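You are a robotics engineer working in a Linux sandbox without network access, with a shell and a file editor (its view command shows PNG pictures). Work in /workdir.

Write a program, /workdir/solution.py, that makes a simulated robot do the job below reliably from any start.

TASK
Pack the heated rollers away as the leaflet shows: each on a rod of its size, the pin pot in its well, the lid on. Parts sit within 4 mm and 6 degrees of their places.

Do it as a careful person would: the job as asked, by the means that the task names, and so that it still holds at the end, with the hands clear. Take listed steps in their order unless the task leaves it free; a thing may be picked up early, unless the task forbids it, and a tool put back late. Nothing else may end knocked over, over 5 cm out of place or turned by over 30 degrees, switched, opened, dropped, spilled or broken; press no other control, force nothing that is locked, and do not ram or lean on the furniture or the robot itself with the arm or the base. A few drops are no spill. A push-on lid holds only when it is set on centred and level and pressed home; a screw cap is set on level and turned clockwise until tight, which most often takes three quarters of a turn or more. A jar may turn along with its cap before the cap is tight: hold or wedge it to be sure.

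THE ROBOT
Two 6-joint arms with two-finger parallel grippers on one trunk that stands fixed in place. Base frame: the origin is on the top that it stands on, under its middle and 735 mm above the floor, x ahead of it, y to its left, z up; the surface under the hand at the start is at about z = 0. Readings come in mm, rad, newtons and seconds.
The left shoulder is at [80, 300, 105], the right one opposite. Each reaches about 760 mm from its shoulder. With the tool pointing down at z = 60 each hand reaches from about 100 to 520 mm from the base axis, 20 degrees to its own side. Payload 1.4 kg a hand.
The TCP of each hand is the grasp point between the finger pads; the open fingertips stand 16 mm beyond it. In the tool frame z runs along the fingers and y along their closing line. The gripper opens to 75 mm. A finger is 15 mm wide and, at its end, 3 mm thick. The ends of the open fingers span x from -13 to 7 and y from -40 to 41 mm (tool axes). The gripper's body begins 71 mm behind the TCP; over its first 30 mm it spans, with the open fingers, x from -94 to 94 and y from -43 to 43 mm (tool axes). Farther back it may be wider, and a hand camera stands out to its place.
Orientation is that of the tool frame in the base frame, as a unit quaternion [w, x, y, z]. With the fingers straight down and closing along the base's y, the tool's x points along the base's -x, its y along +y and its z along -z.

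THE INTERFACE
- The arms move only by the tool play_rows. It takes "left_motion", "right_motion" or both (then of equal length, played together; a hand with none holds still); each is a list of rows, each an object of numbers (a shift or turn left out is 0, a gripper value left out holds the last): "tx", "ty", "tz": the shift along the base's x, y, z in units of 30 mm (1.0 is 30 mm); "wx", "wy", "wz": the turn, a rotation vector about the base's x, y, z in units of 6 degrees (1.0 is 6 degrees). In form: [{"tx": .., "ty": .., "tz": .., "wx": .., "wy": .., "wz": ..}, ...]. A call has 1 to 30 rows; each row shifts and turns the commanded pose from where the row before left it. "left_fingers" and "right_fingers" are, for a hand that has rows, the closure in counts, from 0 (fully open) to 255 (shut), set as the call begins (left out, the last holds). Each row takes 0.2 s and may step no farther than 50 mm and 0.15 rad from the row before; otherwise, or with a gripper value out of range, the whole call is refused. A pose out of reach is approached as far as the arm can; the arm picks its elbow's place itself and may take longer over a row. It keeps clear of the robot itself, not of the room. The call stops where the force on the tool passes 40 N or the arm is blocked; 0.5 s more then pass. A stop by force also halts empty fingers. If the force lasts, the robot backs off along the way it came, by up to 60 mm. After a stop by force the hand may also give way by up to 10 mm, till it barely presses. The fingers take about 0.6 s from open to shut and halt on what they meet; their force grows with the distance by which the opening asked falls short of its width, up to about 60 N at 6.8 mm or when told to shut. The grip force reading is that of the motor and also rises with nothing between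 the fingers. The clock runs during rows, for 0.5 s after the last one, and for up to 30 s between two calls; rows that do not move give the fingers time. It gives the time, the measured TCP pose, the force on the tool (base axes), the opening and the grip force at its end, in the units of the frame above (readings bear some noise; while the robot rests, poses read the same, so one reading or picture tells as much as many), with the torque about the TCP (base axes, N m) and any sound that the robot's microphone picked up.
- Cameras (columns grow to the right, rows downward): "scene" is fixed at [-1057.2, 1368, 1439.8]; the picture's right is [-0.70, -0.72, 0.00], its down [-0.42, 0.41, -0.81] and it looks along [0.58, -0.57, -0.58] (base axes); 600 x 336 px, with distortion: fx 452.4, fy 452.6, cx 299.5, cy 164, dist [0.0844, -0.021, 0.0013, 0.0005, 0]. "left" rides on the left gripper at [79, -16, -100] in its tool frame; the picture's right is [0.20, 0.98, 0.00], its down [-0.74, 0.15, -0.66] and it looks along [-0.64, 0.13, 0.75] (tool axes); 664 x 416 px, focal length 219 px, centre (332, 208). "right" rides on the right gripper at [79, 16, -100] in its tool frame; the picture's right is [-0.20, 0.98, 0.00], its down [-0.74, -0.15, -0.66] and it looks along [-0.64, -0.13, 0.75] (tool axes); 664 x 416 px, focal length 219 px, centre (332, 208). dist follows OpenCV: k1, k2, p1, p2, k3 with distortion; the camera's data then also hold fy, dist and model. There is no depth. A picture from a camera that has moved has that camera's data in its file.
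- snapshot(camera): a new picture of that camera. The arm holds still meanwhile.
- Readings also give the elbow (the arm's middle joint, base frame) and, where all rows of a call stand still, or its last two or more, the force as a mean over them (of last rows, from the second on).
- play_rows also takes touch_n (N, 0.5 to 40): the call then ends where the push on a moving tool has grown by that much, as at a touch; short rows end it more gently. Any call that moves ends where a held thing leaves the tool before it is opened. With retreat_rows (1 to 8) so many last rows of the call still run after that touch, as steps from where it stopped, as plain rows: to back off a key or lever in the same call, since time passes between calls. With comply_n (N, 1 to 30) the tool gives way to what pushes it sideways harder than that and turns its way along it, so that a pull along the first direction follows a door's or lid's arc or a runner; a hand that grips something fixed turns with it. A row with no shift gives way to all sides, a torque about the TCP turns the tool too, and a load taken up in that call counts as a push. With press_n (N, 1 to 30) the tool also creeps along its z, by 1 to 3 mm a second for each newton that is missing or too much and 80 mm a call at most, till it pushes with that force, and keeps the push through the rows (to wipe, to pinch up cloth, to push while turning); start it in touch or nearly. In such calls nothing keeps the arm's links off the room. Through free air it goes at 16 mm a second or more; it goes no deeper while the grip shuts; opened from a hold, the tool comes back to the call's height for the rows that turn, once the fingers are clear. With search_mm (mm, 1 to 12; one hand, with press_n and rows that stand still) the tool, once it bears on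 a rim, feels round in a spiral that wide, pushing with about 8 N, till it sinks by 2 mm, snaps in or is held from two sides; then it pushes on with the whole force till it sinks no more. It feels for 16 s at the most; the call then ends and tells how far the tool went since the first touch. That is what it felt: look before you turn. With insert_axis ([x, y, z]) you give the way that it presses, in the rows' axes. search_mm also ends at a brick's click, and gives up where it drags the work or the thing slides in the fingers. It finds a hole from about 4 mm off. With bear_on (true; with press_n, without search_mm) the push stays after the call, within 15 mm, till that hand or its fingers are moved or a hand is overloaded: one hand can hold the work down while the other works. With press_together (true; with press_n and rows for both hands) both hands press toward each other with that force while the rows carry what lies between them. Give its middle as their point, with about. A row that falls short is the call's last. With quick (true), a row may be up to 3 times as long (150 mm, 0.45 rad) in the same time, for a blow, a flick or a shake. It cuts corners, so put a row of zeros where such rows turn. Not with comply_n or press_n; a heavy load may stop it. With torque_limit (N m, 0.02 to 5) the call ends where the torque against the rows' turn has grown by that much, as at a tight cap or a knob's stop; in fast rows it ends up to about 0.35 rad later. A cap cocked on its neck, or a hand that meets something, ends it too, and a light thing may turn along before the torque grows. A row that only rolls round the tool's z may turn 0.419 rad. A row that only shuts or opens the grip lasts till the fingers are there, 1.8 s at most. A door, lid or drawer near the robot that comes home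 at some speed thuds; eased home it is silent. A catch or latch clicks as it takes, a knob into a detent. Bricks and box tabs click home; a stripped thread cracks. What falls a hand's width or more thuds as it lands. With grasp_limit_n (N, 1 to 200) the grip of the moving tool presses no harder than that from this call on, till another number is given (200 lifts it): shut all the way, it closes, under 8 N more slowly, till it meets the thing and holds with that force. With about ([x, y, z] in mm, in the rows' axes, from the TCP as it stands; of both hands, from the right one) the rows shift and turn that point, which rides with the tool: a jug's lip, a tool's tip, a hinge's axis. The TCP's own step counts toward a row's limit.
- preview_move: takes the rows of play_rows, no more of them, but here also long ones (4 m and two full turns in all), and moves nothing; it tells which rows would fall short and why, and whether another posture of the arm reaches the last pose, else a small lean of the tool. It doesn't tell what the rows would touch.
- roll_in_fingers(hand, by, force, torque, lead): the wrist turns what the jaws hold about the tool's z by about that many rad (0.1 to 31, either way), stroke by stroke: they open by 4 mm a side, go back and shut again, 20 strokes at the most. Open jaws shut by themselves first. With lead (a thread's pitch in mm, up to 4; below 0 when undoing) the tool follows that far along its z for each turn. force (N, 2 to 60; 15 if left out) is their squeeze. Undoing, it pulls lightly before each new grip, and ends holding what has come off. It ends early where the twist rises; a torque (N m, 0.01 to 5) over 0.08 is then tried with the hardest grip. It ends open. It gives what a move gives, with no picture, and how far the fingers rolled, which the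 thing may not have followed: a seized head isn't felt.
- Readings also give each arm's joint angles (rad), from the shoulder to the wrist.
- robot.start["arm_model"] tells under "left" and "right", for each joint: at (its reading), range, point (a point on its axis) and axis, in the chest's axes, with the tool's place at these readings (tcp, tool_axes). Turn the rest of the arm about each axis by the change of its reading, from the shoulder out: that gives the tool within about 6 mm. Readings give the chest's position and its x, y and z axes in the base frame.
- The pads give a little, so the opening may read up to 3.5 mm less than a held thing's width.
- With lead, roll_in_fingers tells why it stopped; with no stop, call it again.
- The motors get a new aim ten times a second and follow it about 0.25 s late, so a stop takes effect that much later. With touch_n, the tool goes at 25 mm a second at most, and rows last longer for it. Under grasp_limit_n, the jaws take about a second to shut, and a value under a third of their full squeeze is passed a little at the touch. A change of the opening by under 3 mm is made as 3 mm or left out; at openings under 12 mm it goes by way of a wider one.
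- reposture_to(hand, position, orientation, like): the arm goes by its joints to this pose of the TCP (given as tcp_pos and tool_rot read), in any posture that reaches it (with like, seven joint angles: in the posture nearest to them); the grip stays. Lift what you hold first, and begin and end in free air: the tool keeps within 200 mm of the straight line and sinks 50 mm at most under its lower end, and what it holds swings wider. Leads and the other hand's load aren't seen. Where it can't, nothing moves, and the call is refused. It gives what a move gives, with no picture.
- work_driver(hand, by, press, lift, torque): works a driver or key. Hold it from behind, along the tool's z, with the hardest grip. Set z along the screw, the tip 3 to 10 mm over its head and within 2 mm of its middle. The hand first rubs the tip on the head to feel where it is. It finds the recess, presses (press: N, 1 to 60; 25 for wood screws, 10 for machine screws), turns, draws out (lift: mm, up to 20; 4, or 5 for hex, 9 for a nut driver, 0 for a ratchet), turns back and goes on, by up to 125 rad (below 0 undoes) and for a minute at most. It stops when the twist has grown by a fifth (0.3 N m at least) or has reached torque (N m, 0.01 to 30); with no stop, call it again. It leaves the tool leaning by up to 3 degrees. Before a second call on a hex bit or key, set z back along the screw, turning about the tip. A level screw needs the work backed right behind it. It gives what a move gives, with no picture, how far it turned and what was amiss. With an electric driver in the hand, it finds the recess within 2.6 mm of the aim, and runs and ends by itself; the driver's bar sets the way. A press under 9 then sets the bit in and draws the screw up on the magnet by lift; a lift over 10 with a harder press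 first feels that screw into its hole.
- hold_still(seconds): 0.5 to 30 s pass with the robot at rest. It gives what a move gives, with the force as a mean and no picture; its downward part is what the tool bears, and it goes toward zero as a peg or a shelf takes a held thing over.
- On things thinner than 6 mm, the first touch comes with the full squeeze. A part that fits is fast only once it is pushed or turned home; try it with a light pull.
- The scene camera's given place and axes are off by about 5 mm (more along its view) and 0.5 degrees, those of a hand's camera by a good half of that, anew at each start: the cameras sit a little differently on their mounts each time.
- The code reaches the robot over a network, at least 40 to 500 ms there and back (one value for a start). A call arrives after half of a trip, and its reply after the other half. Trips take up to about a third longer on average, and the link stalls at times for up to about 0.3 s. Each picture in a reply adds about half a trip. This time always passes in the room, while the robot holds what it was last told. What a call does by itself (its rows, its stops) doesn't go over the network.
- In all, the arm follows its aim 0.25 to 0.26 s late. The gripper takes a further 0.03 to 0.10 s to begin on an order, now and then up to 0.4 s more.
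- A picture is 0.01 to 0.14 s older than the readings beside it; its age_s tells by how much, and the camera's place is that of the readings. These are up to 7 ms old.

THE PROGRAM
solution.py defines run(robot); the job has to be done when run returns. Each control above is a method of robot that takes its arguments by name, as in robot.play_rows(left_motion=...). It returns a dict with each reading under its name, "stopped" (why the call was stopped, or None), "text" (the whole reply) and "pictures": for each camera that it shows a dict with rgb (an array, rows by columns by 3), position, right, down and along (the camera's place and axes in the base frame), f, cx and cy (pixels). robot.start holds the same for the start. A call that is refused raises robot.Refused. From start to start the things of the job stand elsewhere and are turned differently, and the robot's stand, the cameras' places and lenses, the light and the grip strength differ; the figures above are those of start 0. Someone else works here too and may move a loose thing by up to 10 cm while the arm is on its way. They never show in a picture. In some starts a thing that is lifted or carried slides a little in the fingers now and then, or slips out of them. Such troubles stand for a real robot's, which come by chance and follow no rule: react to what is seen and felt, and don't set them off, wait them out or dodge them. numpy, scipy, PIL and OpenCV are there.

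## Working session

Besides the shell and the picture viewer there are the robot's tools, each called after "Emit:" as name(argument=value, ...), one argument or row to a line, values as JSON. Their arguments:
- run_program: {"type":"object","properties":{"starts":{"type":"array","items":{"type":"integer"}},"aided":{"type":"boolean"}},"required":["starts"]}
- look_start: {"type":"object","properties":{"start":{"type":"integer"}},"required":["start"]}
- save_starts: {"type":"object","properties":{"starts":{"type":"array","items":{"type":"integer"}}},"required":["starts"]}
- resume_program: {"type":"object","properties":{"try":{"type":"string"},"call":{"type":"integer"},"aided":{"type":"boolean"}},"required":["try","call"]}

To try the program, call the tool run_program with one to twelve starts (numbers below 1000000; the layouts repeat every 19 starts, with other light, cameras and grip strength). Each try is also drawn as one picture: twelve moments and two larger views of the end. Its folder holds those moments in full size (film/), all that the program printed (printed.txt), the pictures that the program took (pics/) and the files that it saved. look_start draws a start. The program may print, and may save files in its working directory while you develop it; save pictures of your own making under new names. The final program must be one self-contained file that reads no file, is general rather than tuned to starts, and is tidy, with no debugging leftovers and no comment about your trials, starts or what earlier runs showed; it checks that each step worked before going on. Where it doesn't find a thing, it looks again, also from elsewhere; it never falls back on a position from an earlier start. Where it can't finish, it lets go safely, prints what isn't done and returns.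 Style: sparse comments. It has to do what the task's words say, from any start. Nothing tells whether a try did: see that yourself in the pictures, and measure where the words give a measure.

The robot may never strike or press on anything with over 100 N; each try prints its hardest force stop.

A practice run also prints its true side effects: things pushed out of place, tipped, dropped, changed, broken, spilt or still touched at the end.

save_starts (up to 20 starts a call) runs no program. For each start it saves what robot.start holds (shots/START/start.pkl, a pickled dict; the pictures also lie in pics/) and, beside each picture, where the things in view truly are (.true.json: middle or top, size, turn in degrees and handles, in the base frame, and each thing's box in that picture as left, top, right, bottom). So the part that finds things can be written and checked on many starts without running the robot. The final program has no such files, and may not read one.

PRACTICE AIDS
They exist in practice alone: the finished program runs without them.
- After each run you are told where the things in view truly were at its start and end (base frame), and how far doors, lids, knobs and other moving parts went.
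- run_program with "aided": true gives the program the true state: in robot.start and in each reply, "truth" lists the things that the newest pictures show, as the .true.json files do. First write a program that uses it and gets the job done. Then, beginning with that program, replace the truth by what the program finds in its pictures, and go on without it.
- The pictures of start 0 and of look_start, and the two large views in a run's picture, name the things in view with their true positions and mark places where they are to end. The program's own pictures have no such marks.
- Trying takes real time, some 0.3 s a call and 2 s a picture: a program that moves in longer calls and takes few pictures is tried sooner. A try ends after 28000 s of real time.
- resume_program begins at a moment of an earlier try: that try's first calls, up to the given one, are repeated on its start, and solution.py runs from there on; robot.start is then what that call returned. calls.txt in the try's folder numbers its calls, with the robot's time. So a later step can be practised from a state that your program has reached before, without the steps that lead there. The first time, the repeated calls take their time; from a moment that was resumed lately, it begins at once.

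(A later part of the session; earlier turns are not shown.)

```bash
cd /workdir && ls && wc -l kin.py vis.py things.py arm.py chart.py plan.py job.py dbg.py && cat build.sh && cat dbg.py
```

```text
arm.py
ba.py
build.sh
chart.py
col.py
dbg.py
e1.py
e2.py
e_.py
exp.py
geo2.py
geo3.py
geo4.py
geo_h.py
geo_l.py
geo_p.py
geo_r.py
job.py
kin.py
kinerr.py
lay.py
mot0.py
moved.py
multi.py
old
pics
plan.py
rep.py
restore.py
runs
shots
show.py
solution.py
start0
sub.py
t1.py
t_chart.py
t_d.py
t_g.py
t_guess.py
t_lid.py
t_plan.py
t_pot.py
t_seek.py
things.py
tools.py
v
vis.py
  200 kin.py
  287 vis.py
  223 things.py
  189 arm.py
  292 chart.py
  317 plan.py
  361 job.py
   76 dbg.py
 1945 total
#!/bin/bash
cd /workdir
{ cat kin.py; for f in vis things arm chart plan job; do sed '1,/^#--/d' $f.py | sed '1i\\'; done; [ "$1" = dev ] && cat dbg.py; } > solution.py
python -c "import ast;ast.parse(open('/workdir/solution.py').read())"; wc -l solution.py

import pickle,copy,time,sys,io,builtins
np.set_printoptions(suppress=True,linewidth=200,precision=1)
LOG=[];TXT=[]
NAME={'heater':'roller heater','tray':'roller tray','leaflet':'roller leaflet','lid':'roller heater lid','pin pot':'hair pin pot'}
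def note(*a): TXT.append(' '.join(map(str,a)))
def print(*a):
    note('!!',*a); builtins.print('#%d'%len(LOG),*a)
class Spy:
    def __init__(s,r): s.r=r;s.start=r.start;s.Refused=r.Refused;s.truth=None;s.pic=None
    def snapshot(s,**k):
        r=s.r.snapshot(**k);s.truth=r.get('truth');s.pic=r['pictures'][k['camera']];return r
    def __getattr__(s,n): return getattr(s.r,n)
def tpos(truth,th):
    c=[np.array(t['centre']) for t in truth or [] if t['name']==(NAME.get(th.name) or th.name.replace(' ',' hair '))]
    return min(c,key=lambda c:np.linalg.norm(c-th.T[:3,3])) if c else None
def light(fits): return [dict(name=th.name,T=f.T,uv=f.traced.uv,m=f.traced.match(),score=f.score) for th,f in fits.items() if f.T is not None]
_look=Chart.look
def look(self,arm,*wanted):
    state=dict(P=self.P.copy(),err=[a.error.copy() for a in self.arms],q=[a.q.copy() for a in self.arms],last=[a.last_look for a in self.arms],width=arm.width,
        T=[t.T for t in self.things],seat=[t.seat for t in self.things],lost=[t in self.lost for t in self.things],bracket=[a.bracket for a in self.arms],mount=[a.mount for a in self.arms],
        load=[self.things.index(a.load) if a.load else None for a in self.arms],held=[a.held for a in self.arms],wanted=[self.things.index(t) for t in wanted])
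    t=time.time();r=_look(self,arm,*wanted);spy=arm.robot
    LOG.append(dict(hand=arm.side,state=state,pic={k:v for k,v in spy.pic.items() if k!='rgb'},truth=spy.truth,fits=light(self.fits),tag=sys._getframe(2).f_code.co_name))
    s=''
    for th in wanted:
        if th in self.fits:
            c=tpos(spy.truth,th);s+=' %s %.2f/%d %s'%(th.name[:3],self.fits[th].score,self.fits[th].mass,th.T[:3,3])+('' if c is None else ' tru%s'%c)
            if th is arm.load:
                G=inv(arm.grasp);s+=' inhand %s %s'%(G[:3,3],np.degrees([np.arctan2(G[0,2],abs(G[2,2])),np.arcsin(G[1,2])]))
        else: s+=' %s MISSING'%th.name
    note('#%d'%(len(LOG)-1),LOG[-1]['tag'],arm.side[0],s,'LOST '+','.join(t.name[:3] for t in self.lost) if self.lost else '')
    return r
Chart.look=look
_play=Arm.play
def play(self,aims,**k):
    r=_play(self,aims,**k);f=sys._getframe(1);chain=[]
    while f and f.f_code.co_name not in('advance','run','attempt','deliver'): chain.append(f.f_code.co_name);f=f.f_back
    extra=[l for l in self.reply['text'].split('\n') if not l.startswith(('clock','left_','right_','chest','left joints','right joints','truth'))]
    T=self.chain.forward(self.q)
    note('   ',self.side[0],'<'.join([c for c in chain if c not in('follow','line','dropping')][:2]),len(aims),'err',T[:3,3]-aims[-1][:3,3],'dq',*((self.q-self.chain.solve(aims[-1]))*1000).round().astype(int),'F',np.array(self.reply[self.side+'_force']),'w',self.width,self.reply[self.side+'_grasp_force'],'t',self.reply['clock'],*[e[:200] for e in extra])
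    return r
Arm.play=play
DROPS=[]
def dropping(self,aims,**k):
    f=sys._getframe(1);chain=[]
    while f: chain.append(f.f_code.co_name);f=f.f_back
    for d in DROPS:
        if self.load and self.load.name==d[0] and all(c in chain for c in d[1].split()) and 'grip' not in chain and d[2]>0:
            d[2]-=1
            if d[2]==0:
                play(self,aims[:max(1,int(len(aims)*d[3]))],**k);w=self.width
                print('DROP',d,self.load.name,(self.tool@self.held)[:3,3])
                play(self,[self.aim]*5,**{self.side+'_fingers':int(255*(1-(w+14)/75))})
                play(self,[self.aim]*5,**{self.side+'_fingers':255})
                self.reply=dict(self.reply,stopped='fake slip');return False
    return play(self,aims,**k)
Arm.play=dropping
_off=Job.offset
def offset(self,arm,seat):
    r=_off(self,arm,seat);note('      away',r[0],'tilt %.1f'%np.degrees(r[1]));return r
Job.offset=offset
_seated=Chart.seated
def seated(self,arm,th):
    T=th.T;r=_seated(self,arm,th);f=self.fits.get(th)
    if f: LOG[-1]['fits']+=light({th:f})
    note('      seated',th.name,r,f and ('%.2f'%f.score,f.T[:3,3]-T[:3,3],round(float(np.degrees(np.arccos(min(1,f.T[2,2])))),1)));return r
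Chart.seated=seated
def PLANS(start):
    k=int(abs(start['left_tcp_pos'][0]*10+start['left_force'][0]*10))
    return TESTS.get(tuple(start['left_tcp_pos']),[])
def run(robot):
    try:
        DROPS.extend(PLANS(robot.start));job=Job(Spy(robot));note([(a.gauged,(inv(a.bracket)@a.mount)[:3,3]) for a in job.arms.values()]);job.run()
    finally:
        pickle.dump(LOG,open('log.pkl','wb'));open('log.txt','w').write('\n'.join(TXT)+'\n')
```

```bash
cd /workdir && cat job.py
```

```text
from plan import *
#--

# ---------------------------------------------------------------- the job

# Places to look from: side, bearing (degrees, outward), distance from the arm's foot, height, lean.
FIRST_VIEWS = [('left', -35, 230, 195, 12), ('left', -35, 330, 215, 20), ('left', 25, 220, 195, 10),
               ('right', -50, 300, 210, 20), ('right', -15, 190, 190, 8)]
MORE_VIEWS = [(side, bearing, *stance) for side in ('left', 'right') for bearing in (-72, -45, -15, 20, 55)
              for stance in ((200, 190, 8), (370, 205, 22))]
GRIP_N = {'pin pot': 18, 'lid': 45}


class Job:
    def __init__(self, robot):
        self.robot, self.arms = robot, {side: Arm(robot, side) for side in ('left', 'right')}
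        self.chart = Chart(list(self.arms.values()))
        self.planner = Planner(self.chart)
        self.setbacks, self.inspections, self.sought, self.taken_from = 0, 0, set(), None

    # Moving about

    def travel(self, arm, T):
        goal = arm.solve(T, 0.0)
        if goal is None:
            raise Setback(f'the {arm.side} arm does not reach that far')
        self.expect(arm, arm.follow(Body.of(arm).route(goal, self.planner.room(arm, now=True))))

    def expect(self, arm, done=True):
        """Make sure that a move ended as planned and that the load is still held."""
        why = arm.hindrance()
        if arm.load and not done:
            arm.pause(1)
        if arm.load and arm.width < arm.load.girth - 7:
            thing, arm.load = arm.load, None
            thing.T = self.chart.resting(thing, arm.tool @ arm.held)
            self.chart.lost.add(thing)
            raise Setback(f'the {thing.name} has slipped out of the fingers')
        if not done:
            raise Setback(f'the {arm.side} arm was stopped: {why}')

    @staticmethod
    def over(arm, T, rise=45):
        """The pose that far above T, leaning outward if the reach needs it."""
        axis = cross(unit((T[:3, 3] - arm.chain.base) * [1, 1, 0]), UP)
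        for tip in np.arange(0, 0.5, 0.03):
            high = twisted(T, np.concatenate([UP * rise, axis * tip]), T[:3, 3])
            if arm.solve(high, 0.05) is not None:
                break
        return high

    @staticmethod
    def withdraw(arm, height):
        """Go straight up, as far as the arm reaches."""
        for rise in range(height, 0, -5):
            if arm.solve(shifted(arm.tool, UP * rise)) is not None:
                return arm.line(shifted(arm.tool, UP * rise), step=12)
        return True

    def rest(self, arm):
        T = arm.stance(*Arm.REST)
        if gap(arm.tool, T)[0] > 25:
            self.travel(arm, T)

    def take_turn(self, arm):
        for other in self.arms.values():
            if other is not arm:
                self.rest(other)

    # Looking

    def need(self, arm, *things):
        """Look, and look once more if need be, for things that have to be in view."""
        self.expect(arm)
        if not (self.chart.look(arm, *things) or self.chart.look(arm, *things)):
            missing = [thing.name for thing in things if thing not in self.chart.fits]
            arm.pause(0.4)
            self.expect(arm)
            raise Setback(f'the {" and the ".join(missing)} cannot be seen where expected')

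    def look_from(self, side, *stance):
        arm = self.arms[side]
        self.take_turn(arm)
        self.travel(arm, arm.stance(*stance))
        self.chart.look(arm)

    def survey(self):
        for arm in self.arms.values():
            arm.line(twisted(arm.tool, np.array([-20, 0, 70, 0, -0.35, 0]), arm.tool[:3, 3]))
        for view in FIRST_VIEWS:
            self.attempt(self.look_from, *view)

    def search(self, needed):
        """Look from more and more places for what is lost; for things not needed yet, in one round only."""
        chart, views = self.chart, list(MORE_VIEWS)
        while True:
            lost = [thing for thing in chart.things if thing in chart.lost and (thing.T is None or not thing.plain)]
            self.sought &= set(lost)
            lost = [thing for thing in lost if thing in needed or thing not in self.sought]
            if not lost or not views:
                break
            if lost[0].T is not None:
                views.sort(key=lambda view: gap(self.arms[view[0]].stance(*view[1:]), lost[0].T)[0])
            self.attempt(self.look_from, *views.pop(0))
        self.sought |= set(lost)

    def confirm(self, arm, *things):
        """Check in the last picture that things sit on their seats."""
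        astray = [thing.name for thing in things if not self.chart.seated(arm, thing)]
        if astray:
            raise Setback(f'the {" and the ".join(astray)} cannot be seen to sit in place')

    def inspect(self):
        """Check from above that the parts are still on their seats."""
        chart = self.chart
        arm = min(self.arms.values(), key=lambda arm: np.linalg.norm(chart.heater.T[:3, 3] - arm.chain.base))
        x, y, _ = chart.heater.T[:3, 3] - arm.chain.base
        stances = [arm.stance(math.degrees(math.atan2(y, x)) * arm.sign, np.clip(math.hypot(x, y) - 2.5 * lean - 35, 170, 400), 185, lean)
                   for lean in (8, 14, 20, 26)]
        self.inspections += 1
        self.take_turn(arm)
        arm.grip(75)
        self.travel(arm, next((T for T in stances if arm.solve(T) is not None), stances[-1]))
        self.need(arm, chart.heater)
        self.confirm(arm, *[part for part in chart.parts if chart.in_view(part) > 0.5])

    # Handling

    def pick(self, move, thing):
        arm, grasp, planned = move.arm, inv(thing.T) @ move.T, thing.T
        self.take_turn(arm)
        arm.grip(Planner.opening(thing))
        self.travel(arm, self.over(arm, move.T))
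        for close in (False, True):
            self.need(arm, thing)
            T = self.carried_along(thing, planned) @ grasp
            if gap(T, move.T)[0] > 20 or gap(T, move.T)[1] > 0.3 or thing.seat is not None:
                raise Setback(f'the {thing.name} is not where it was')
            if arm.solve(T, 0) is None or Body.of(arm).clearance(arm.solve(T, 0), self.planner.room(arm, thing))[0] < -3:
                raise Setback(f'there is no room to take the {thing.name}')
            self.expect(arm, arm.reach(T, step=5, touch_n=14) if close else arm.reach(self.over(arm, T, 30), step=15))
        arm.held, self.taken_from = pinched(inv(arm.tool) @ thing.T), arm.tool
        arm.grip(0, GRIP_N.get(thing.name, 25))
        if not -5 < arm.width - thing.girth < 4:
            self.release(arm, thing)
            raise Setback(f'the fingers missed the {thing.name}')
        arm.load = thing
        self.expect(arm, self.withdraw(arm, 40))
        self.need(arm, thing)

    @staticmethod
    def carried_along(thing, planned):
        """A thing's present pose, chosen among its like poses to be nearest to the planned one."""
        if isinstance(thing, Part):
            axis = thing.T[:3, 2] * math.copysign(1, thing.T[:3, 2] @ planned[:3, 2])
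            return pose(steered(planned, axis)[:3, :3], thing.T[:3, 3])
        return min((thing.T @ spin for spin in SPINS[::12]), key=lambda T: gap(T, planned)[1])

    def release(self, arm, thing):
        arm.grip(max(thing.girth, arm.width) + 10)
        arm.load = None
        self.withdraw(arm, 45)

    @staticmethod
    def aligned(arm, place, axis=UP):
        """The tool pose that holds its part along an axis, with its middle at a place."""
        T = arm.tool @ arm.held
        return pose(steered(T, axis * math.copysign(1, T[:3, 2] @ axis))[:3, :3], place) @ arm.grasp

    def lay_off(self, arm, T):
        """Lower the load until it rests, at about this tool pose, and let go."""
        thing = arm.load
        arm.line(shifted(T, UP * 6), step=4, touch_n=14)
        arm.lower(shifted(T, -UP * 8), 5, 2)
        self.expect(arm)
        self.chart.put(thing, self.chart.resting(thing, arm.tool @ arm.held), 3, 1)
        self.release(arm, thing)
        self.need(arm, thing)

    def set_down(self, move):
        arm, part = move.arm, move.arm.load
        T = move.T @ inv(Planner.by_top(part, arm.grasp))
        self.take_turn(arm)
        self.travel(arm, shifted(move.T, UP * 45))
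        self.need(arm, part)
        self.expect(arm, arm.reach(self.aligned(arm, T[:3, 3] + UP * 16, T[:3, 2]), step=10))
        self.need(arm, part)
        T = self.chart.resting(part, T)
        if self.planner.room(arm).distance(apply(T, part.skin) + UP * 12).min() < 4:
            raise Setback(f'the place for the {part.name} is not free')
        self.lay_off(arm, self.aligned(arm, T[:3, 3], T[:3, 2]))

    def put_back(self, arm):
        """Return the load to where it was taken from."""
        self.take_turn(arm)
        self.travel(arm, self.over(arm, self.taken_from, 60))
        self.lay_off(arm, self.taken_from)

    def offset(self, arm, seat):
        """Where the lower end of the held part is, from where it ends up on its seat; and its tilt."""
        part = arm.load
        axis = top_end(part.T)
        return part.T[:3, 3] + (UP - axis) * part.half - (self.chart.heater.T @ seat)[:3, 3], math.acos(min(axis[2], 1))

    def centre(self, arm, seat, rise, within):
        """Bring the held part to hang upright over its seat, by eye."""
        for _ in range(6):
            goal = (self.chart.heater.T @ seat)[:3, 3]
            self.expect(arm, arm.line(self.aligned(arm, goal + UP * rise), step=10))
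            self.need(arm, self.chart.heater, arm.load)
            away, tilt = self.offset(arm, seat)
            if math.hypot(*away[:2]) > 15:
                raise Setback('the heater is not where it was')
            if math.hypot(*away[:2]) < within and tilt < 0.03 * within:
                break

    def insert(self, move):
        arm, part, seat, heater = move.arm, move.arm.load, move.seat, self.chart.heater
        rim = (Heater.WELL_TOP if isinstance(part, Pot) else Heater.ROD_TOP) - (seat[2, 3] - part.half)
        entry, planned, held = Planner.entry(part, seat), heater.T @ seat, arm.held
        self.take_turn(arm)
        self.travel(arm, self.over(arm, move.T, entry + 12))
        self.need(arm, heater, part)
        if gap(heater.T @ seat, planned)[0] > 20:
            raise Setback('the heater is not where it was')
        if abs(held[:3, 2] @ arm.held[:3, 2]) < math.cos(0.15):
            raise Setback(f'the {part.name} has turned in the fingers')
        if entry > rim + 25:
            self.centre(arm, seat, entry, 2.5)
        for _ in range(4):
            self.centre(arm, seat, rim + 5, 1)
            arm.line(self.aligned(arm, (heater.T @ seat)[:3, 3] + UP * (rim - 9)), step=2, free=False, touch_n=12)
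            self.need(arm, heater, part)
            away, _ = self.offset(arm, seat)
            if away[2] < rim - 4 and math.hypot(*away[:2]) < 8:
                break
            self.expect(arm, self.withdraw(arm, 15))
        else:
            raise Setback(f'the {part.name} does not go in')
        arm.lower(self.aligned(arm, (heater.T @ seat)[:3, 3] - UP), 10, 4)
        self.expect(arm)
        part.seat = seat
        self.release(arm, part)
        self.need(arm, heater)
        self.confirm(arm, part)

    def cover(self, move):
        arm, lid, heater = move.arm, self.chart.lid, self.chart.heater
        planned = heater.T

        def way(rise):
            return self.planner.lid_way(arm, heater.T @ move.seat, arm.grasp, [rise])[0][0]

        def look():
            self.need(arm, heater, lid)
            if gap(heater.T, planned)[0] > 20:
                raise Setback('the heater is not where it was')

        self.take_turn(arm)
        self.travel(arm, move.T)
        look()
        for rise in (76, 58, 40, 25):
            self.expect(arm, arm.line(way(rise), step=6, touch_n=14))
            look()
        for _ in range(5):
            self.expect(arm, arm.line(way(11), step=4))
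            look()
            if np.abs(apply(lid.T, lid.skin) - apply(way(11) @ arm.held, lid.skin)).max() < 1.3:
                break
        arm.lower(shifted(way(0), -UP * 10), 12, 2)
        self.expect(arm)
        lid.seat = move.seat
        self.release(arm, lid)
        self.need(arm, heater)
        self.confirm(arm, lid)

    # The order of work

    def missing(self):
        return [thing for thing in self.chart.parts + [self.chart.lid] if thing.seat is None]

    def holder(self):
        return next((arm for arm in self.arms.values() if arm.load), None)

    def deliver(self, arm):
        self.search([self.chart.heater])
        self.expect(arm)
        move = NO_MOVE
        if arm.load is self.chart.lid and self.chart.heater not in self.chart.lost:
            move = self.planner.lid_place(arm, arm.grasp, self.planner.room(arm))
        elif self.chart.heater not in self.chart.lost:
            move = self.planner.deliver(arm)
        if move.cost == math.inf:
            self.put_back(arm)
            raise Setback('there was no way to the heater')
        if arm.load is self.chart.lid:
            return self.cover(move)
        return self.set_down(move) if move.seat is None else self.insert(move)

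    def advance(self):
        """Do the next step that the state of things calls for."""
        chart = self.chart
        if self.holder():
            return self.deliver(self.holder())
        # A part that will not be had is left for later.
        parts = [part for part in chart.parts if part.seat is None]
        name = parts[self.setbacks // 6 % len(parts)].name if parts else 'lid'
        alike = [thing for thing in self.missing() if thing.name == name]
        self.search([chart.heater] + (alike if set(alike) <= chart.lost else []))
        if chart.heater in chart.lost:
            raise Setback('the heater cannot be found')
        if any(thing.seat is not None for thing in alike):
            return None
        if not parts and self.inspections < 3 and chart.lid not in chart.lost and chart.lid.T[2, 3] < 5:
            self.inspect()
        for thing in sorted((t for t in alike if t not in chart.lost), key=lambda thing: -abs(thing.T[2, 2])):
            move = self.planner.fetch(thing) if parts else self.planner.lid_fetch()
            if move.cost < math.inf:
                return self.pick(move, thing)
        chart.lost.update(alike)
        raise Setback(f'no {name} can be taken')

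    def attempt(self, step, *args):
        """Try a step; after a setback, bring the hands up out of harm's way."""
        try:
            step(*args)
            return True
        except (Setback, self.robot.Refused, np.linalg.LinAlgError) as setback:
            print(f'Setback: {setback}.')
        for arm in self.arms.values():
            low = Body.of(arm).points(arm.joints)[:, 2].min()
            with suppress(Setback, self.robot.Refused):
                self.withdraw(arm, int(min(SAFE_HEIGHT - 5 - low, 80)))
        return False

    def finish(self):
        arm = self.holder()
        if arm and not self.attempt(self.put_back, arm) and arm.load:
            self.attempt(self.lay_off, arm, shifted(arm.tool, UP * (self.taken_from[2, 3] - arm.tool[2, 3])))
        for arm in self.arms.values():
            self.attempt(self.rest, arm)
        if self.missing():
            print('Not put in place: ' + ', '.join(thing.name for thing in self.missing()) + '.')
        else:
            print('The rollers and the pin pot are packed and the lid is on.')

    def run(self):
        self.attempt(self.survey)
        fewest = len(self.missing())
        for _ in range(100):
            if not self.missing() or self.setbacks > 13:
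                break
            self.setbacks += not self.attempt(self.advance)
            if len(self.missing()) < fewest:
                self.setbacks, fewest = 0, len(self.missing())
            self.planner.whim = min(max(self.setbacks - 1, 0), 4)
        self.finish()


def run(robot):
    Job(robot).run()
```

```bash
cd /workdir && cat chart.py && cat things.py
```

```text
from arm import *
#--

# ---------------------------------------------------------------- keeping track


def level(T):
    """The pose that has the same place and heading as T, standing level on the table."""
    return pose(rot(UP * math.atan2(T[1, 0] - T[0, 1], T[0, 0] + T[1, 1])), T[:3, 3] * [1, 1, 0])


def steered(T, axis, about=None):
    """T turned the least way that brings its z axis along `axis`."""
    z = T[:3, 2]
    turn = unit(cross(z, axis)) * math.atan2(np.linalg.norm(cross(z, axis)), z @ axis)
    return twisted(T, np.concatenate([np.zeros(3), turn]), T[:3, 3] if about is None else about)


def pinched(T):
    """A pose in the tool frame, centred and squared as the pads leave it."""
    y, z = np.array([0, math.copysign(1, T[1, 1]), 0]), unit(T[:3, 2] * [1, 0, 1])
    return pose(np.column_stack([cross(y, z), y, z]), T[:3, 3] * [1, 0, 1])


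def top_end(T):
    """The end of a round part's axis that points up."""
    return T[:3, 2] * (1 if T[2, 2] >= 0 else -1)


class Chart:
    """Where the things are and how far the arms are from their readings, in one Kalman filter."""

    def __init__(self, arms):
        self.arms = arms
        self.parts = [Roller(size) for size in Roller.SIZES for _ in range(2)] + [Pot()]
        self.heater, self.tray, self.leaflet, self.lid = Heater(self.parts), Tray(), Leaflet(), Lid()
        self.things = [self.heater] + self.parts + [self.lid, self.tray, self.leaflet]
        self.slot, self.lost, self.fits = {}, set(self.things), {}
        for k, arm in enumerate(arms):
            self.slot[arm] = np.arange(12) + 12 * k
        for k, thing in enumerate(self.things):
            self.slot[thing] = np.arange(6) + 12 * len(arms) + 6 * k
        own = np.concatenate([Arm.OFFSET, Arm.PLAY]) ** 2
        self.P = np.diag(np.concatenate([own] * len(arms) + [np.ones(6 * len(self.things))]))

    def known(self):
        return [thing for thing in self.things if thing.T is not None]

    def loose(self):
        held = [arm.load for arm in self.arms]
        return [thing for thing in self.things if thing.seat is None and thing not in held]

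    def free_seats(self, thing):
        return [seat for seat in thing.seats if not any(other.seat is seat for other in self.things)]

    def seat_at(self, thing, T):
        """The free seat that a thing with this pose is on, or None."""
        for seat in self.free_seats(thing) if self.heater not in self.lost else []:
            local = inv(self.heater.T @ seat) @ T
            upright = abs(local[2, 2]) if isinstance(thing, Roller) else local[2, 2]
            aligned = min(upright, local[0, 0]) if thing is self.lid else upright
            if np.linalg.norm(local[:3, 3]) < 4 and aligned > math.cos(0.09):
                return seat
        return None

    def floor(self, xy):
        """Height of what a part would rest on."""
        z = np.zeros(np.shape(xy)[:-1])
        for thing, half, top in ((self.tray, Tray.HALF, Tray.FLOOR), (self.heater, (115, 64), Heater.PLATE)):
            if thing.T is not None:
                local = (xy - thing.T[:2, 3]) @ thing.T[:2, :2]
                z = np.where((np.abs(local) < half).all(-1), top, z)
        return z

    def resting(self, thing, T):
        """The nearest pose in which a thing rests properly."""
        if not isinstance(thing, Part):
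            return level(T)
        z = T[:3, 2]
        standing = abs(z[2]) > 0.7
        T = steered(T, UP * np.sign(z[2]) if standing else unit(z * [1, 1, 0]))
        T[2, 3] = self.floor(T[:2, 3]) + (thing.half if standing else thing.radius)
        return T

    def propped(self, thing, T):
        """Whether a thing in this pose would be borne by another one."""
        P, solids = apply(T, thing.skin), self.solids(self.others(thing))
        return bool(solids) and P[:, 2].min() > -5 and Room(solids).distance(P).min() < 6

    def put(self, thing, T, shift, turn, rise=0.5, tilt=0.4):
        """Start a thing's estimate afresh, with these spreads."""
        slot = self.slot[thing]
        thing.T = T
        self.P[slot, :] = self.P[:, slot] = 0
        rise, tilt = (0.01, 0.01) if thing.plain else (rise, tilt)
        self.P[np.ix_(slot, slot)] = spread([shift, shift, rise], [tilt, tilt, turn])
        self.lost.discard(thing)
        self.follow_suit()

    def follow_suit(self):
        for arm in self.arms:
            if arm.load:
                arm.load.T = arm.tool @ arm.held
        for thing in self.things:
            if thing.seat is not None:
                thing.T = self.heater.T @ thing.seat

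    def doubt(self, arm, thing, noise):
        """How the filter's state bears on where a thing shows in an arm's picture, and the spread of that."""
        H = np.zeros((6, len(self.P)))
        H[:, self.slot[arm]], H[:, self.slot[thing]] = -arm.slopes(thing.T[:3, 3]), np.eye(6)
        return H, H @ self.P @ H.T + spread(0.3 * noise, 0.15 * noise)

    def others(self, thing):
        """The other things whose places are known; what sits on the heater counts as part of it."""
        return [other for other in self.known() if other is not thing and other not in self.lost
                and (other.seat is None or thing is not self.heater and self.heater not in self.lost)]

    @staticmethod
    def solids(things):
        return [solid for thing in things for solid in placed(thing.T, thing.solids)]

    def screens(self, thing):
        return [solid for other in self.others(thing) for solid in placed(other.T, other.screens)]

    def in_view(self, thing):
        """The share of a thing's outline that the last picture should show."""
        return Traced(self.view, thing.outline, thing.T, self.screens(thing)).share

    def absorb(self, arm, view, thing, start, noise):
        """Fit a thing from a good first guess and update the filter with it, if it fits as expected."""
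        H, C = self.doubt(arm, thing, noise)
        fit = refine(view, thing.outline, start, thing.T, C, self.screens(thing), blur=1.3)
        if fit.score < thing.sure or fit.mass < thing.least:
            return False
        x = twist_between(thing.T, fit.T, thing.T[:3, 3])
        if x @ np.linalg.solve(C, x) > 40:
            return False
        K = self.P @ H.T @ np.linalg.inv(C)
        gained, change = K @ (C - np.linalg.inv(np.linalg.inv(C) + fit.info)) @ K.T, K @ x
        if thing.plain:
            rest = np.delete(np.arange(len(change)), self.slot[thing])
            gained[np.ix_(rest, rest)] = change[rest] = 0
        self.P -= (gained + gained.T) / 2
        for other in self.arms:
            other.error += change[self.slot[other]]
        for other in self.known():
            other.T = twisted(other.T, change[self.slot[other]], other.T[:3, 3])
        self.follow_suit()
        view.place(arm.tool, arm.mount)
        self.fits[thing] = fit
        self.lost.discard(thing)
        return True

    def adopt(self, arm, view, thing, fit, noise):
        """Take a thing to be where a fit found it: on a seat, at rest on the table, or propped up."""
        thing.seat = self.seat_at(thing, fit.T)
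        if thing.seat is not None:
            self.fits[thing] = fit
            self.lost.discard(thing)
            self.follow_suit()
            return True
        before = thing.T, self.P.copy(), set(self.lost)
        rest = self.resting(thing, fit.T)
        self.put(thing, rest, 40, 30, 3 if self.tray.T is None else 0.5)
        if self.absorb(arm, view, thing, fit.T, noise) and self.fits[thing].score > 0.88 * fit.score:
            if thing is self.tray:
                for part in set(self.parts) & set(self.loose()) - self.lost:
                    self.put(part, self.resting(part, part.T), 4, 4)
            return True
        if thing.seats and self.trued(arm) and fit.score > thing.sure + 0.15 and self.propped(thing, fit.T):
            self.put(thing, fit.T, 40, 30, 15, 25)
            if self.absorb(arm, view, thing, fit.T, noise):
                return True
        thing.T, self.P, self.lost = before
        self.fits.pop(thing, None)
        self.follow_suit()
        return False

    def tint(self, view, thing):
        """Where a thing's colour shows; the other known things are left out."""
        tint = thing.tint(view)
        for other in self.others(thing):
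            behind = other is self.tray and thing is not self.leaflet or other is self.heater and isinstance(thing, Part)
            if not behind and (other is not self.lid or thing is not self.heater):
                for solid in placed(other.T, other.screens if other is self.leaflet else other.solids):
                    tint[view.covered(solid)] = np.nan
        return tint

    def trued(self, arm):
        """Whether the tilt of the arm's camera is known well."""
        J = arm.slopes(np.zeros(3))[3:5]
        return np.trace(J @ self.P[np.ix_(self.slot[arm], self.slot[arm])] @ J.T) < math.radians(1.5) ** 2

    def possible(self, thing, T):
        """A thing is on the table in front of the robot, and not where another one is."""
        if T[0, 3] < 20 or thing.plain and T[2, 2] < 0.995:
            return False
        others = [other for other in self.others(thing) if other is not self.tray]
        if thing is self.tray:
            on_it = [p for p in others if isinstance(p, Part) and np.abs(apply(inv(T), p.T[:3, 3])[:2]).max() < 115]
            return len(on_it) > 1 if thing.T is None else gap(T, thing.T)[0] < 150
        if thing is self.leaflet and unit(T[:3, 3]) @ T[:3, 1] < 0.7:
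            return False
        return not others or Room(self.solids(others)).distance(apply(T, thing.inside)).min() > -7

    def seek(self, arm, view, thing, noise):
        """Search a whole picture for a thing; a glimpse in passing has to be clear to move it."""
        tint, screens, best = self.tint(view, thing), self.screens(thing), NO_FIT
        least = thing.sure + (0.1 if thing in self.lost or noise == 1 else 0.2)
        if thing.plain and not self.trued(arm):
            return False
        floor = self.floor if isinstance(thing, Part) else lambda xy: 0.0
        for _, T in guesses(view, thing, tint, floor)[:4]:
            ray = T[:3, 3] - view.eye
            cov = spread(0.04 * np.ptp(thing.around, axis=0).max(), [3, 3, 8 if isinstance(thing, Part) else 6])
            cov[:3, :3] += np.outer(ray, ray) * 0.06 ** 2
            for k in range(thing.turns):
                prior = T @ pose(rot(UP * math.pi * k))
                fit = hunt(view, thing.outline, prior, cov, screens, tries=1500, modes=3)
                if (fit.score > max(best.score, least) and fit.traced.share > 0.45
                        and contrast(view, thing, fit.T[None], tint)[0] > 0.15 and self.possible(thing, fit.T)):
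                    best = fit
        if thing.T is not None and self.heater not in self.lost:
            for seat in self.free_seats(thing):
                fit = hunt(view, thing.outline, self.heater.T @ seat, spread([3, 3, 12], [4, 4, 3]), screens)
                if fit.score > max(best.score - 0.05, least) and fit.traced.share > 0.45:
                    best = fit
        return best.T is not None and self.adopt(arm, view, thing, best, noise)

    def track(self, arm, view, thing, noise, wanted):
        """Find a known thing where it was, or near there, or anywhere in the picture."""
        screens, share = self.screens(thing), self.in_view(thing)
        if not wanted and (share < 0.45 or np.linalg.norm(thing.T[:3, 3] - view.eye) > thing.sight):
            return
        slot = np.ix_(self.slot[thing], self.slot[thing])
        self.P[slot] += spread([0.7, 0.7, 0], [0, 0, 0.3]) * (1 if wanted else 0.1)
        _, C = self.doubt(arm, thing, noise)
        fit = hunt(view, thing.outline, thing.T, C, screens, tries=500, modes=2)
        if fit.score < thing.sure + 0.15:
            wide = hunt(view, thing.outline, thing.T, C + spread([9, 9, 0], [0, 0, 5]), screens)
            if wide.score > fit.score + 0.1 and wide.mass > thing.least and self.adopt(arm, view, thing, wide, noise):
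                return
        if fit.T is not None and self.absorb(arm, view, thing, fit.T, noise):
            return
        if (wanted or share > 0.7) and not self.seek(arm, view, thing, noise):
            if wanted or contrast(view, thing, thing.T[None], self.tint(view, thing))[0] < 0.06:
                self.lost.add(thing)

    def feel(self, arm, view):
        """Measure how the held thing sits in the fingers."""
        thing, screens = arm.load, self.screens(arm.load)
        prior, axes, fit = view.tool @ pinched(arm.held), np.kron(np.eye(2), view.tool[:3, :3]), NO_FIT
        for slide, turn, tries in ((0, [1.3, 4, 1.3], 1000), (8, [2, 25, 2], 6000)):
            if fit.score < thing.sure + 0.2:
                cov = axes @ spread([2.5, 0.8, 2.5], turn, np.zeros(3), arm.held[:3, 3]) @ axes.T
                cov[:3, :3] += slide ** 2 * np.outer(prior[:3, 2], prior[:3, 2])
                other = hunt(view, thing.outline, prior, cov, screens, tries)
                fit = other if other.score > fit.score + 0.1 else fit
        if fit.score >= thing.sure:
            arm.held, self.fits[thing] = inv(view.tool) @ fit.T, fit
            self.follow_suit()

    def seated(self, arm, thing):
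        """Check in the last picture that a thing is on its seat; if not, it counts as loose again."""
        thing.seat = None
        fit = hunt(self.view, thing.outline, thing.T, spread([2, 2, 7], [3, 3, 2]), self.screens(thing))
        if fit.score < thing.sure or not self.adopt(arm, self.view, thing, fit, 1):
            self.lost.add(thing)
        return thing.seat is not None

    def look(self, arm, *wanted):
        """Take a picture and bring everything in it up to date; True if it shows all that is wanted."""
        view = arm.view()
        keep = math.exp(-np.abs(arm.q - arm.last_look).max() / 0.5) * 0.97
        arm.last_look, play = arm.q, self.slot[arm][6:]
        self.P[play, :] *= keep
        self.P[:, play] *= keep
        self.P[play, play] += (1 - keep * keep) * Arm.PLAY ** 2
        arm.error[6:] *= keep
        view.place(arm.tool, arm.mount)
        self.view, self.fits = view, {}
        self.follow_suit()
        if arm.load:
            self.feel(arm, view)
        for thing in sorted(self.loose(), key=lambda thing: thing in wanted):
            noise = 1 if thing in wanted else 10 if thing.plain else 4
            if thing in self.lost:
                self.seek(arm, view, thing, noise)
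            else:
                self.track(arm, view, thing, noise, thing in wanted)
        return all(thing in self.fits for thing in wanted)
from vis import *
#--

# ---------------------------------------------------------------- the things


class Thing:
    """A rigid thing. T is its pose, None while its place is unknown.

    Its `colour` shows at the points `inside` and not at those `around`; `rests` are the ways it
    can rest on the table, and `seats` its places in the heater's frame; `solids` are kept clear of,
    and `screens` hide what lies behind them.
    """
    T, seat, seats, rests, screens, plain = None, None, [], [np.eye(4)], [], False
    sight, sure, least, turns = 650, 0.45, 30, 1

    def tint(self, view):
        """How well each pixel matches the thing's colour, from 0 to 1."""
        d = (view.hues - np.float32(self.colour[0])) / np.float32(self.colour[1])
        return np.exp(-0.5 * (d * d).sum(-1)) * ~view.blind


class Heater(Thing):
    name, turns = 'heater', 2
    colour = (30, 3, -8), (11, 4.5, 7.5)
    PLATE, LEDGE, ROD_TOP, WELL_TOP, WELL = 42.3, 36.0, 96.0, 56.2, (81.0, 0.0)
    RODS = {'large': (-82.0, 7.85), 'medium': (-25.0, 6.35), 'small': (27.0, 4.85)}
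    inside, around = frame(107, 56, [PLATE]), frame(123, 72, [PLATE])

    def __init__(self, parts):
        self.parts = parts
        self.rods = [(x, y, r) for x, r in self.RODS.values() for y in (31.0, -31.0)]
        self.posts = [drum([x, y, 69], r - 0.6, 25) for x, y, r in self.rods]
        self.screens = self.posts + [box([0, 0, 18], [124, 73, 18]), drum([*self.WELL, 49], 24, 6.5)]
        self.solids = [drum([x, y, 69], r, 27) for x, y, r in self.rods]
        self.solids += [box([0, 0, 21], [125, 74, 21]), drum([*self.WELL, 49], 25, 7)]

    def outline(self, eye):
        o = Outline()
        o.box((114.6, 63.7), self.LEDGE, self.PLATE, DARK, eye)
        for x, y, r in self.rods:
            o.flanks(x, y, 70, 92, r - 0.3, ANY, eye)
            o.circle(np.array([x, y, 94.7]), r + 0.2, ANY, n=16)
        well = np.array([*self.WELL, self.WELL_TOP])
        o.circle(well, 24.75, BRIGHT, n=48)
        o.circle(well - 1.3 * UP, 20.3, BRIGHT, sign=-1, n=48)
        seated = {part: placed(part.seat, part.screens)[0] for part in self.parts if part.seat is not None}
        tables = [o.table(eye, self.posts + list(seated.values()))]
        for part in seated:
            rows = part.outline(eye - part.seat[:3, 3])
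            rows = rows[rows[:, 2] > 17]
            rows[:, :3] += part.seat[:3, 3]
            rows[:, -1] *= 0.4
            tables.append(rows[~hidden(eye, rows[:, :3], [s for other, s in seated.items() if other is not part])])
        return np.vstack(tables)


class Tray(Thing):
    name, plain, sure = 'tray', True, 0.55
    colour = (64, 0.3, -3), (18, 2, 4.5)
    FLOOR, HALF = 4.0, (122.5, 122.5)
    inside, around = frame(110, 110, [10]), frame(135, 135, [10])
    solids = [box([0, 0, 2], [*HALF, 2])] + [box([119.5 * s, 0, 8], [5.5, 125, 8]) for s in (1, -1)]
    solids += [box([0, 119.5 * s, 8], [125, 5.5, 8]) for s in (1, -1)]

    def outline(self, eye):
        o = Outline()
        o.box(self.HALF, 14.5, 14.5, (0.4, 0, -1, 0), eye, step=6, inset=12)
        return o.table(eye)


class Leaflet(Thing):
    name, sight, plain, sure = 'leaflet', 1000, True, 0.68
    SHEET = pose(rot([math.radians(60), 0, 0]), [0, -22.5, 128])
    inside, around = apply(SHEET, frame(185, 125, [0])), apply(SHEET, frame(240, 178, [0]))
    screens = placed(SHEET, [box([0, 0, -4], [206, 144, 2])])
    solids = placed(SHEET, [box([0, 0, -20], [212, 150, 22])]) + [box([0, 0, 4], [212, 100, 4])]

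    def tint(self, view):
        """How densely each part of the picture is printed."""
        light = view.smooth[..., 0]
        ink = cv2.morphologyEx(light, cv2.MORPH_BLACKHAT, np.ones((9, 9))) > 10
        return (cv2.GaussianBlur(np.float32(ink & ~view.blind), (0, 0), 6) * 6).clip(0, 1) * ~view.blind

    def outline(self, eye):
        o = Outline()
        for s in (1, -1):
            for a, b, side, key in (([210, -148], [210, 148], [1, 0], BRIGHT),
                                    ([-205, 148.5], [205, 148.5], [0, 1], BRIGHT if s > 0 else (0.6, 0, -0.8, 0))):
                a, b, side = (s * np.array([*v, 0.0]) for v in (a, b, side))
                o.line(apply(self.SHEET, a), apply(self.SHEET, b), self.SHEET[:3, :3] @ side, key, 8)
        return o.table(eye)


class Lid(Thing):
    name, sure, girth = 'lid', 0.4, 16.0
    colour = (59, 8, -1), (18, 2.8, 6)
    HALF, TOP, HANDLE = (118.7, 67.5), 81.7, (34.3, 7.4, 105.0)
    inside, around = frame(113, 62, [4, 80]), frame(131, 80, [-6, 92])
    seats = [pose(rot(UP * a), UP * Heater.LEDGE) for a in (0, math.pi)]
    screens = [box([0, 0, 94], [35, 7.5, 12])]
    solids = screens + [box([0, 0, TOP / 2], [*HALF, TOP / 2])]
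    skin = np.vstack([frame(*HALF, [0, 40, TOP], 15), grid([-119, 119], [-68, 68], [0, TOP])])

    def outline(self, eye):
        o = Outline()
        o.box(self.HALF, 0, self.TOP, (-0.2, 1.2, -0.8, 0), eye)
        o.box(self.HANDLE[:2], self.TOP + 2.7, self.HANDLE[2], (0.7, -1, 0, 0), eye, step=2, inset=2.5)
        return o.table(eye)


class Part(Thing):
    """A round part, with its origin in its middle and z along its axis."""
    sight, least = 560, 18

    def __init__(self, radius, half):
        self.radius, self.half, self.girth = radius, half, 2 * radius
        self.rests = [pose(None, UP * half), pose(rot([math.pi / 2, 0, 0]), UP * radius)]
        self.solids, self.skin = [drum([0, 0, 0], radius, half)], rings(radius, np.linspace(-half, half, 5), 12)
        self.screens = [drum([0, 0, 0], radius + 0.5, half + 0.5)]
        self.around = np.vstack([rings(radius + 7, [-18, 0, 18]), rings(radius * 0.7, [-half - 9, half + 9])])


class Roller(Part):
    SIZES = {'large': (19.0, (0, 0.95, -0.15), ((42, 31, -3), (30, 8, 9))),
             'medium': (16.0, (0, 0.6, -0.8), ((34, 24, -32), (30, 8, 9))),
             'small': (13.0, (0, -0.95, -0.2), ((40, -20, -8), (30, 7, 10)))}
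    SEATS = {size: [pose(None, [x, y, 75.3]) for y in (31, -31)] for size, (x, _) in Heater.RODS.items()}

    def __init__(self, size):
        radius, self.key, self.colour = self.SIZES[size]
        super().__init__(radius, 31.0)
        self.name, self.bore, self.seats = size + ' roller', Heater.RODS[size][1] + 0.6, self.SEATS[size]
        self.inside = rings(radius - 3, [-22, -8, 8, 22])
        self.own = [drum([0, 0, 0], radius - 1.7, 28)] + [drum([0, 0, z], radius - 0.6, 1) for z in (-29.5, 29.5)]

    def outline(self, eye):
        o, bores, R = Outline(), Outline(), self.radius
        o.flanks(0, 0, -25, 25, R - 1.3, self.key + (0,), eye, 2.5)
        for axis in (UP, -UP):
            above = eye @ axis
            o.circle(axis * 27.7, R if above > 28 else R - 1.3, (-0.5,) + self.key[1:] + (0,), eye, 1, side=axis, n=40)
            if above > 36:
                o.circle(axis * 31, R - 0.3, ANY, eye, -1, n=40)
                bores.circle(axis * 29, self.bore, DARK, eye, -1)
                steep = above - 31 > math.hypot(*eye[:2])
                bores.circle(axis * (29 if steep else 31), self.bore + (0 if steep else 2), DARK, eye, 1)
            elif above > -50:
                o.circle(axis * 31, R - 0.3, ANY, eye, 1, side=axis, n=40)
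        return np.vstack([o.table(eye, self.own)] + bores.rows)


class Pot(Part):
    name, sure = 'pin pot', 0.4
    colour = (57, 8, -2), (22, 2.7, 6)
    inside, seats = rings(17, [-22, -11, 0, 11]), [pose(None, [*Heater.WELL, 70.6])]

    def __init__(self):
        super().__init__(20.5, 27.0)
        self.rests.append(self.rests[0] @ FLIP)

    def outline(self, eye):
        o, pink = Outline(), (0, 1.8, -0.4, 0)
        o.flanks(0, 0, -23, 15, 20.2, pink, eye, 2.5)
        o.flanks(0, 0, 19, 26, 20.5, ANY, eye, 2.5)
        o.circle(UP * 18.7, 20.5, pink, eye, 1, side=UP, n=40)
        if eye[2] < -30:
            o.circle(UP * -27, 19.8, pink, eye, -1, n=40)
        else:
            o.circle(UP * -27, 19.8, pink, eye, 1, side=-UP, n=40)
        o.circle(UP * 26.2, 20.4, ANY, eye, 1, side=UP, n=40)
        if eye[2] > 33:
            o.circle(UP * 27, 20.15, ANY, eye, -1, n=40)
        return o.table(eye)


def contrast(view, thing, poses, tint):
    """For each pose, how much better the thing's colour shows inside its outline than around it."""
    means = []
    for points in (thing.inside, thing.around):
        P = points @ poses[:, :3, :3].transpose(0, 2, 1) + poses[:, None, :3, 3]
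        uv = view.pixels(P)
        u, v = np.moveaxis(np.round(uv).astype(int), -1, 0)
        value = tint[v.clip(0, tint.shape[0] - 1), u.clip(0, tint.shape[1] - 1)]
        seen = view.shows(uv) & np.isfinite(value)
        means.append(((np.where(seen, value, 0)).sum(1) / (seen.sum(1) + 1e-9), seen.mean(1)))
    (inside, share), (around, _) = means
    return (inside - around) * np.sqrt(share)


def guesses(view, thing, tint, floor, count=3):
    """The resting poses that best explain where the thing's colour shows in a picture."""
    rng = np.random.default_rng(0)
    size = np.ptp(thing.inside, axis=0).max()
    uv = np.argwhere(tint > 0.55)[:, ::-1]
    found = []
    for rest in thing.rests:
        xy = view.on_plane(uv, apply(rest, thing.inside)[:, 2].mean())[:, :2]
        xy = xy[(np.linalg.norm(xy - view.eye[:2], axis=1) < thing.sight) & (xy[:, 0] > 40)]
        if len(xy) < 25:
            continue

        def poses(x):
            T = np.tile(np.eye(4), (len(x), 1, 1))
            T[:, :3, :3] = Rotation.from_rotvec(np.outer(x[:, 2], UP)).as_matrix()
            T[:, :2, 3], T[:, 2, 3] = x[:, :2], floor(x[:, :2])
            return T @ rest

        n = 6000 if size > 100 else 1500
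        x = np.column_stack([rng.choice(xy, n) + rng.normal(0, size / 6, (n, 2)), rng.uniform(-math.pi, math.pi, n)])
        for scale in (1.0, 0.4):
            best = x[np.argsort(-contrast(view, thing, poses(x), tint))[:n // 30]]
            x = np.repeat(best, 12, 0)
            x = np.vstack([best, x + rng.standard_normal(x.shape) * scale * [size / 16, size / 16, 0.15]])
        T = poses(x)
        value, picked = contrast(view, thing, T, tint), []
        for i in np.argsort(-value):
            if value[i] < 0.15 or len(picked) == count:
                break
            if all(np.linalg.norm(x[i, :2] - x[j, :2]) > size / 2 for j in picked):
                picked.append(i)
        found += [(value[i], T[i]) for i in picked]
    return sorted(found, key=lambda guess: -guess[0])
```

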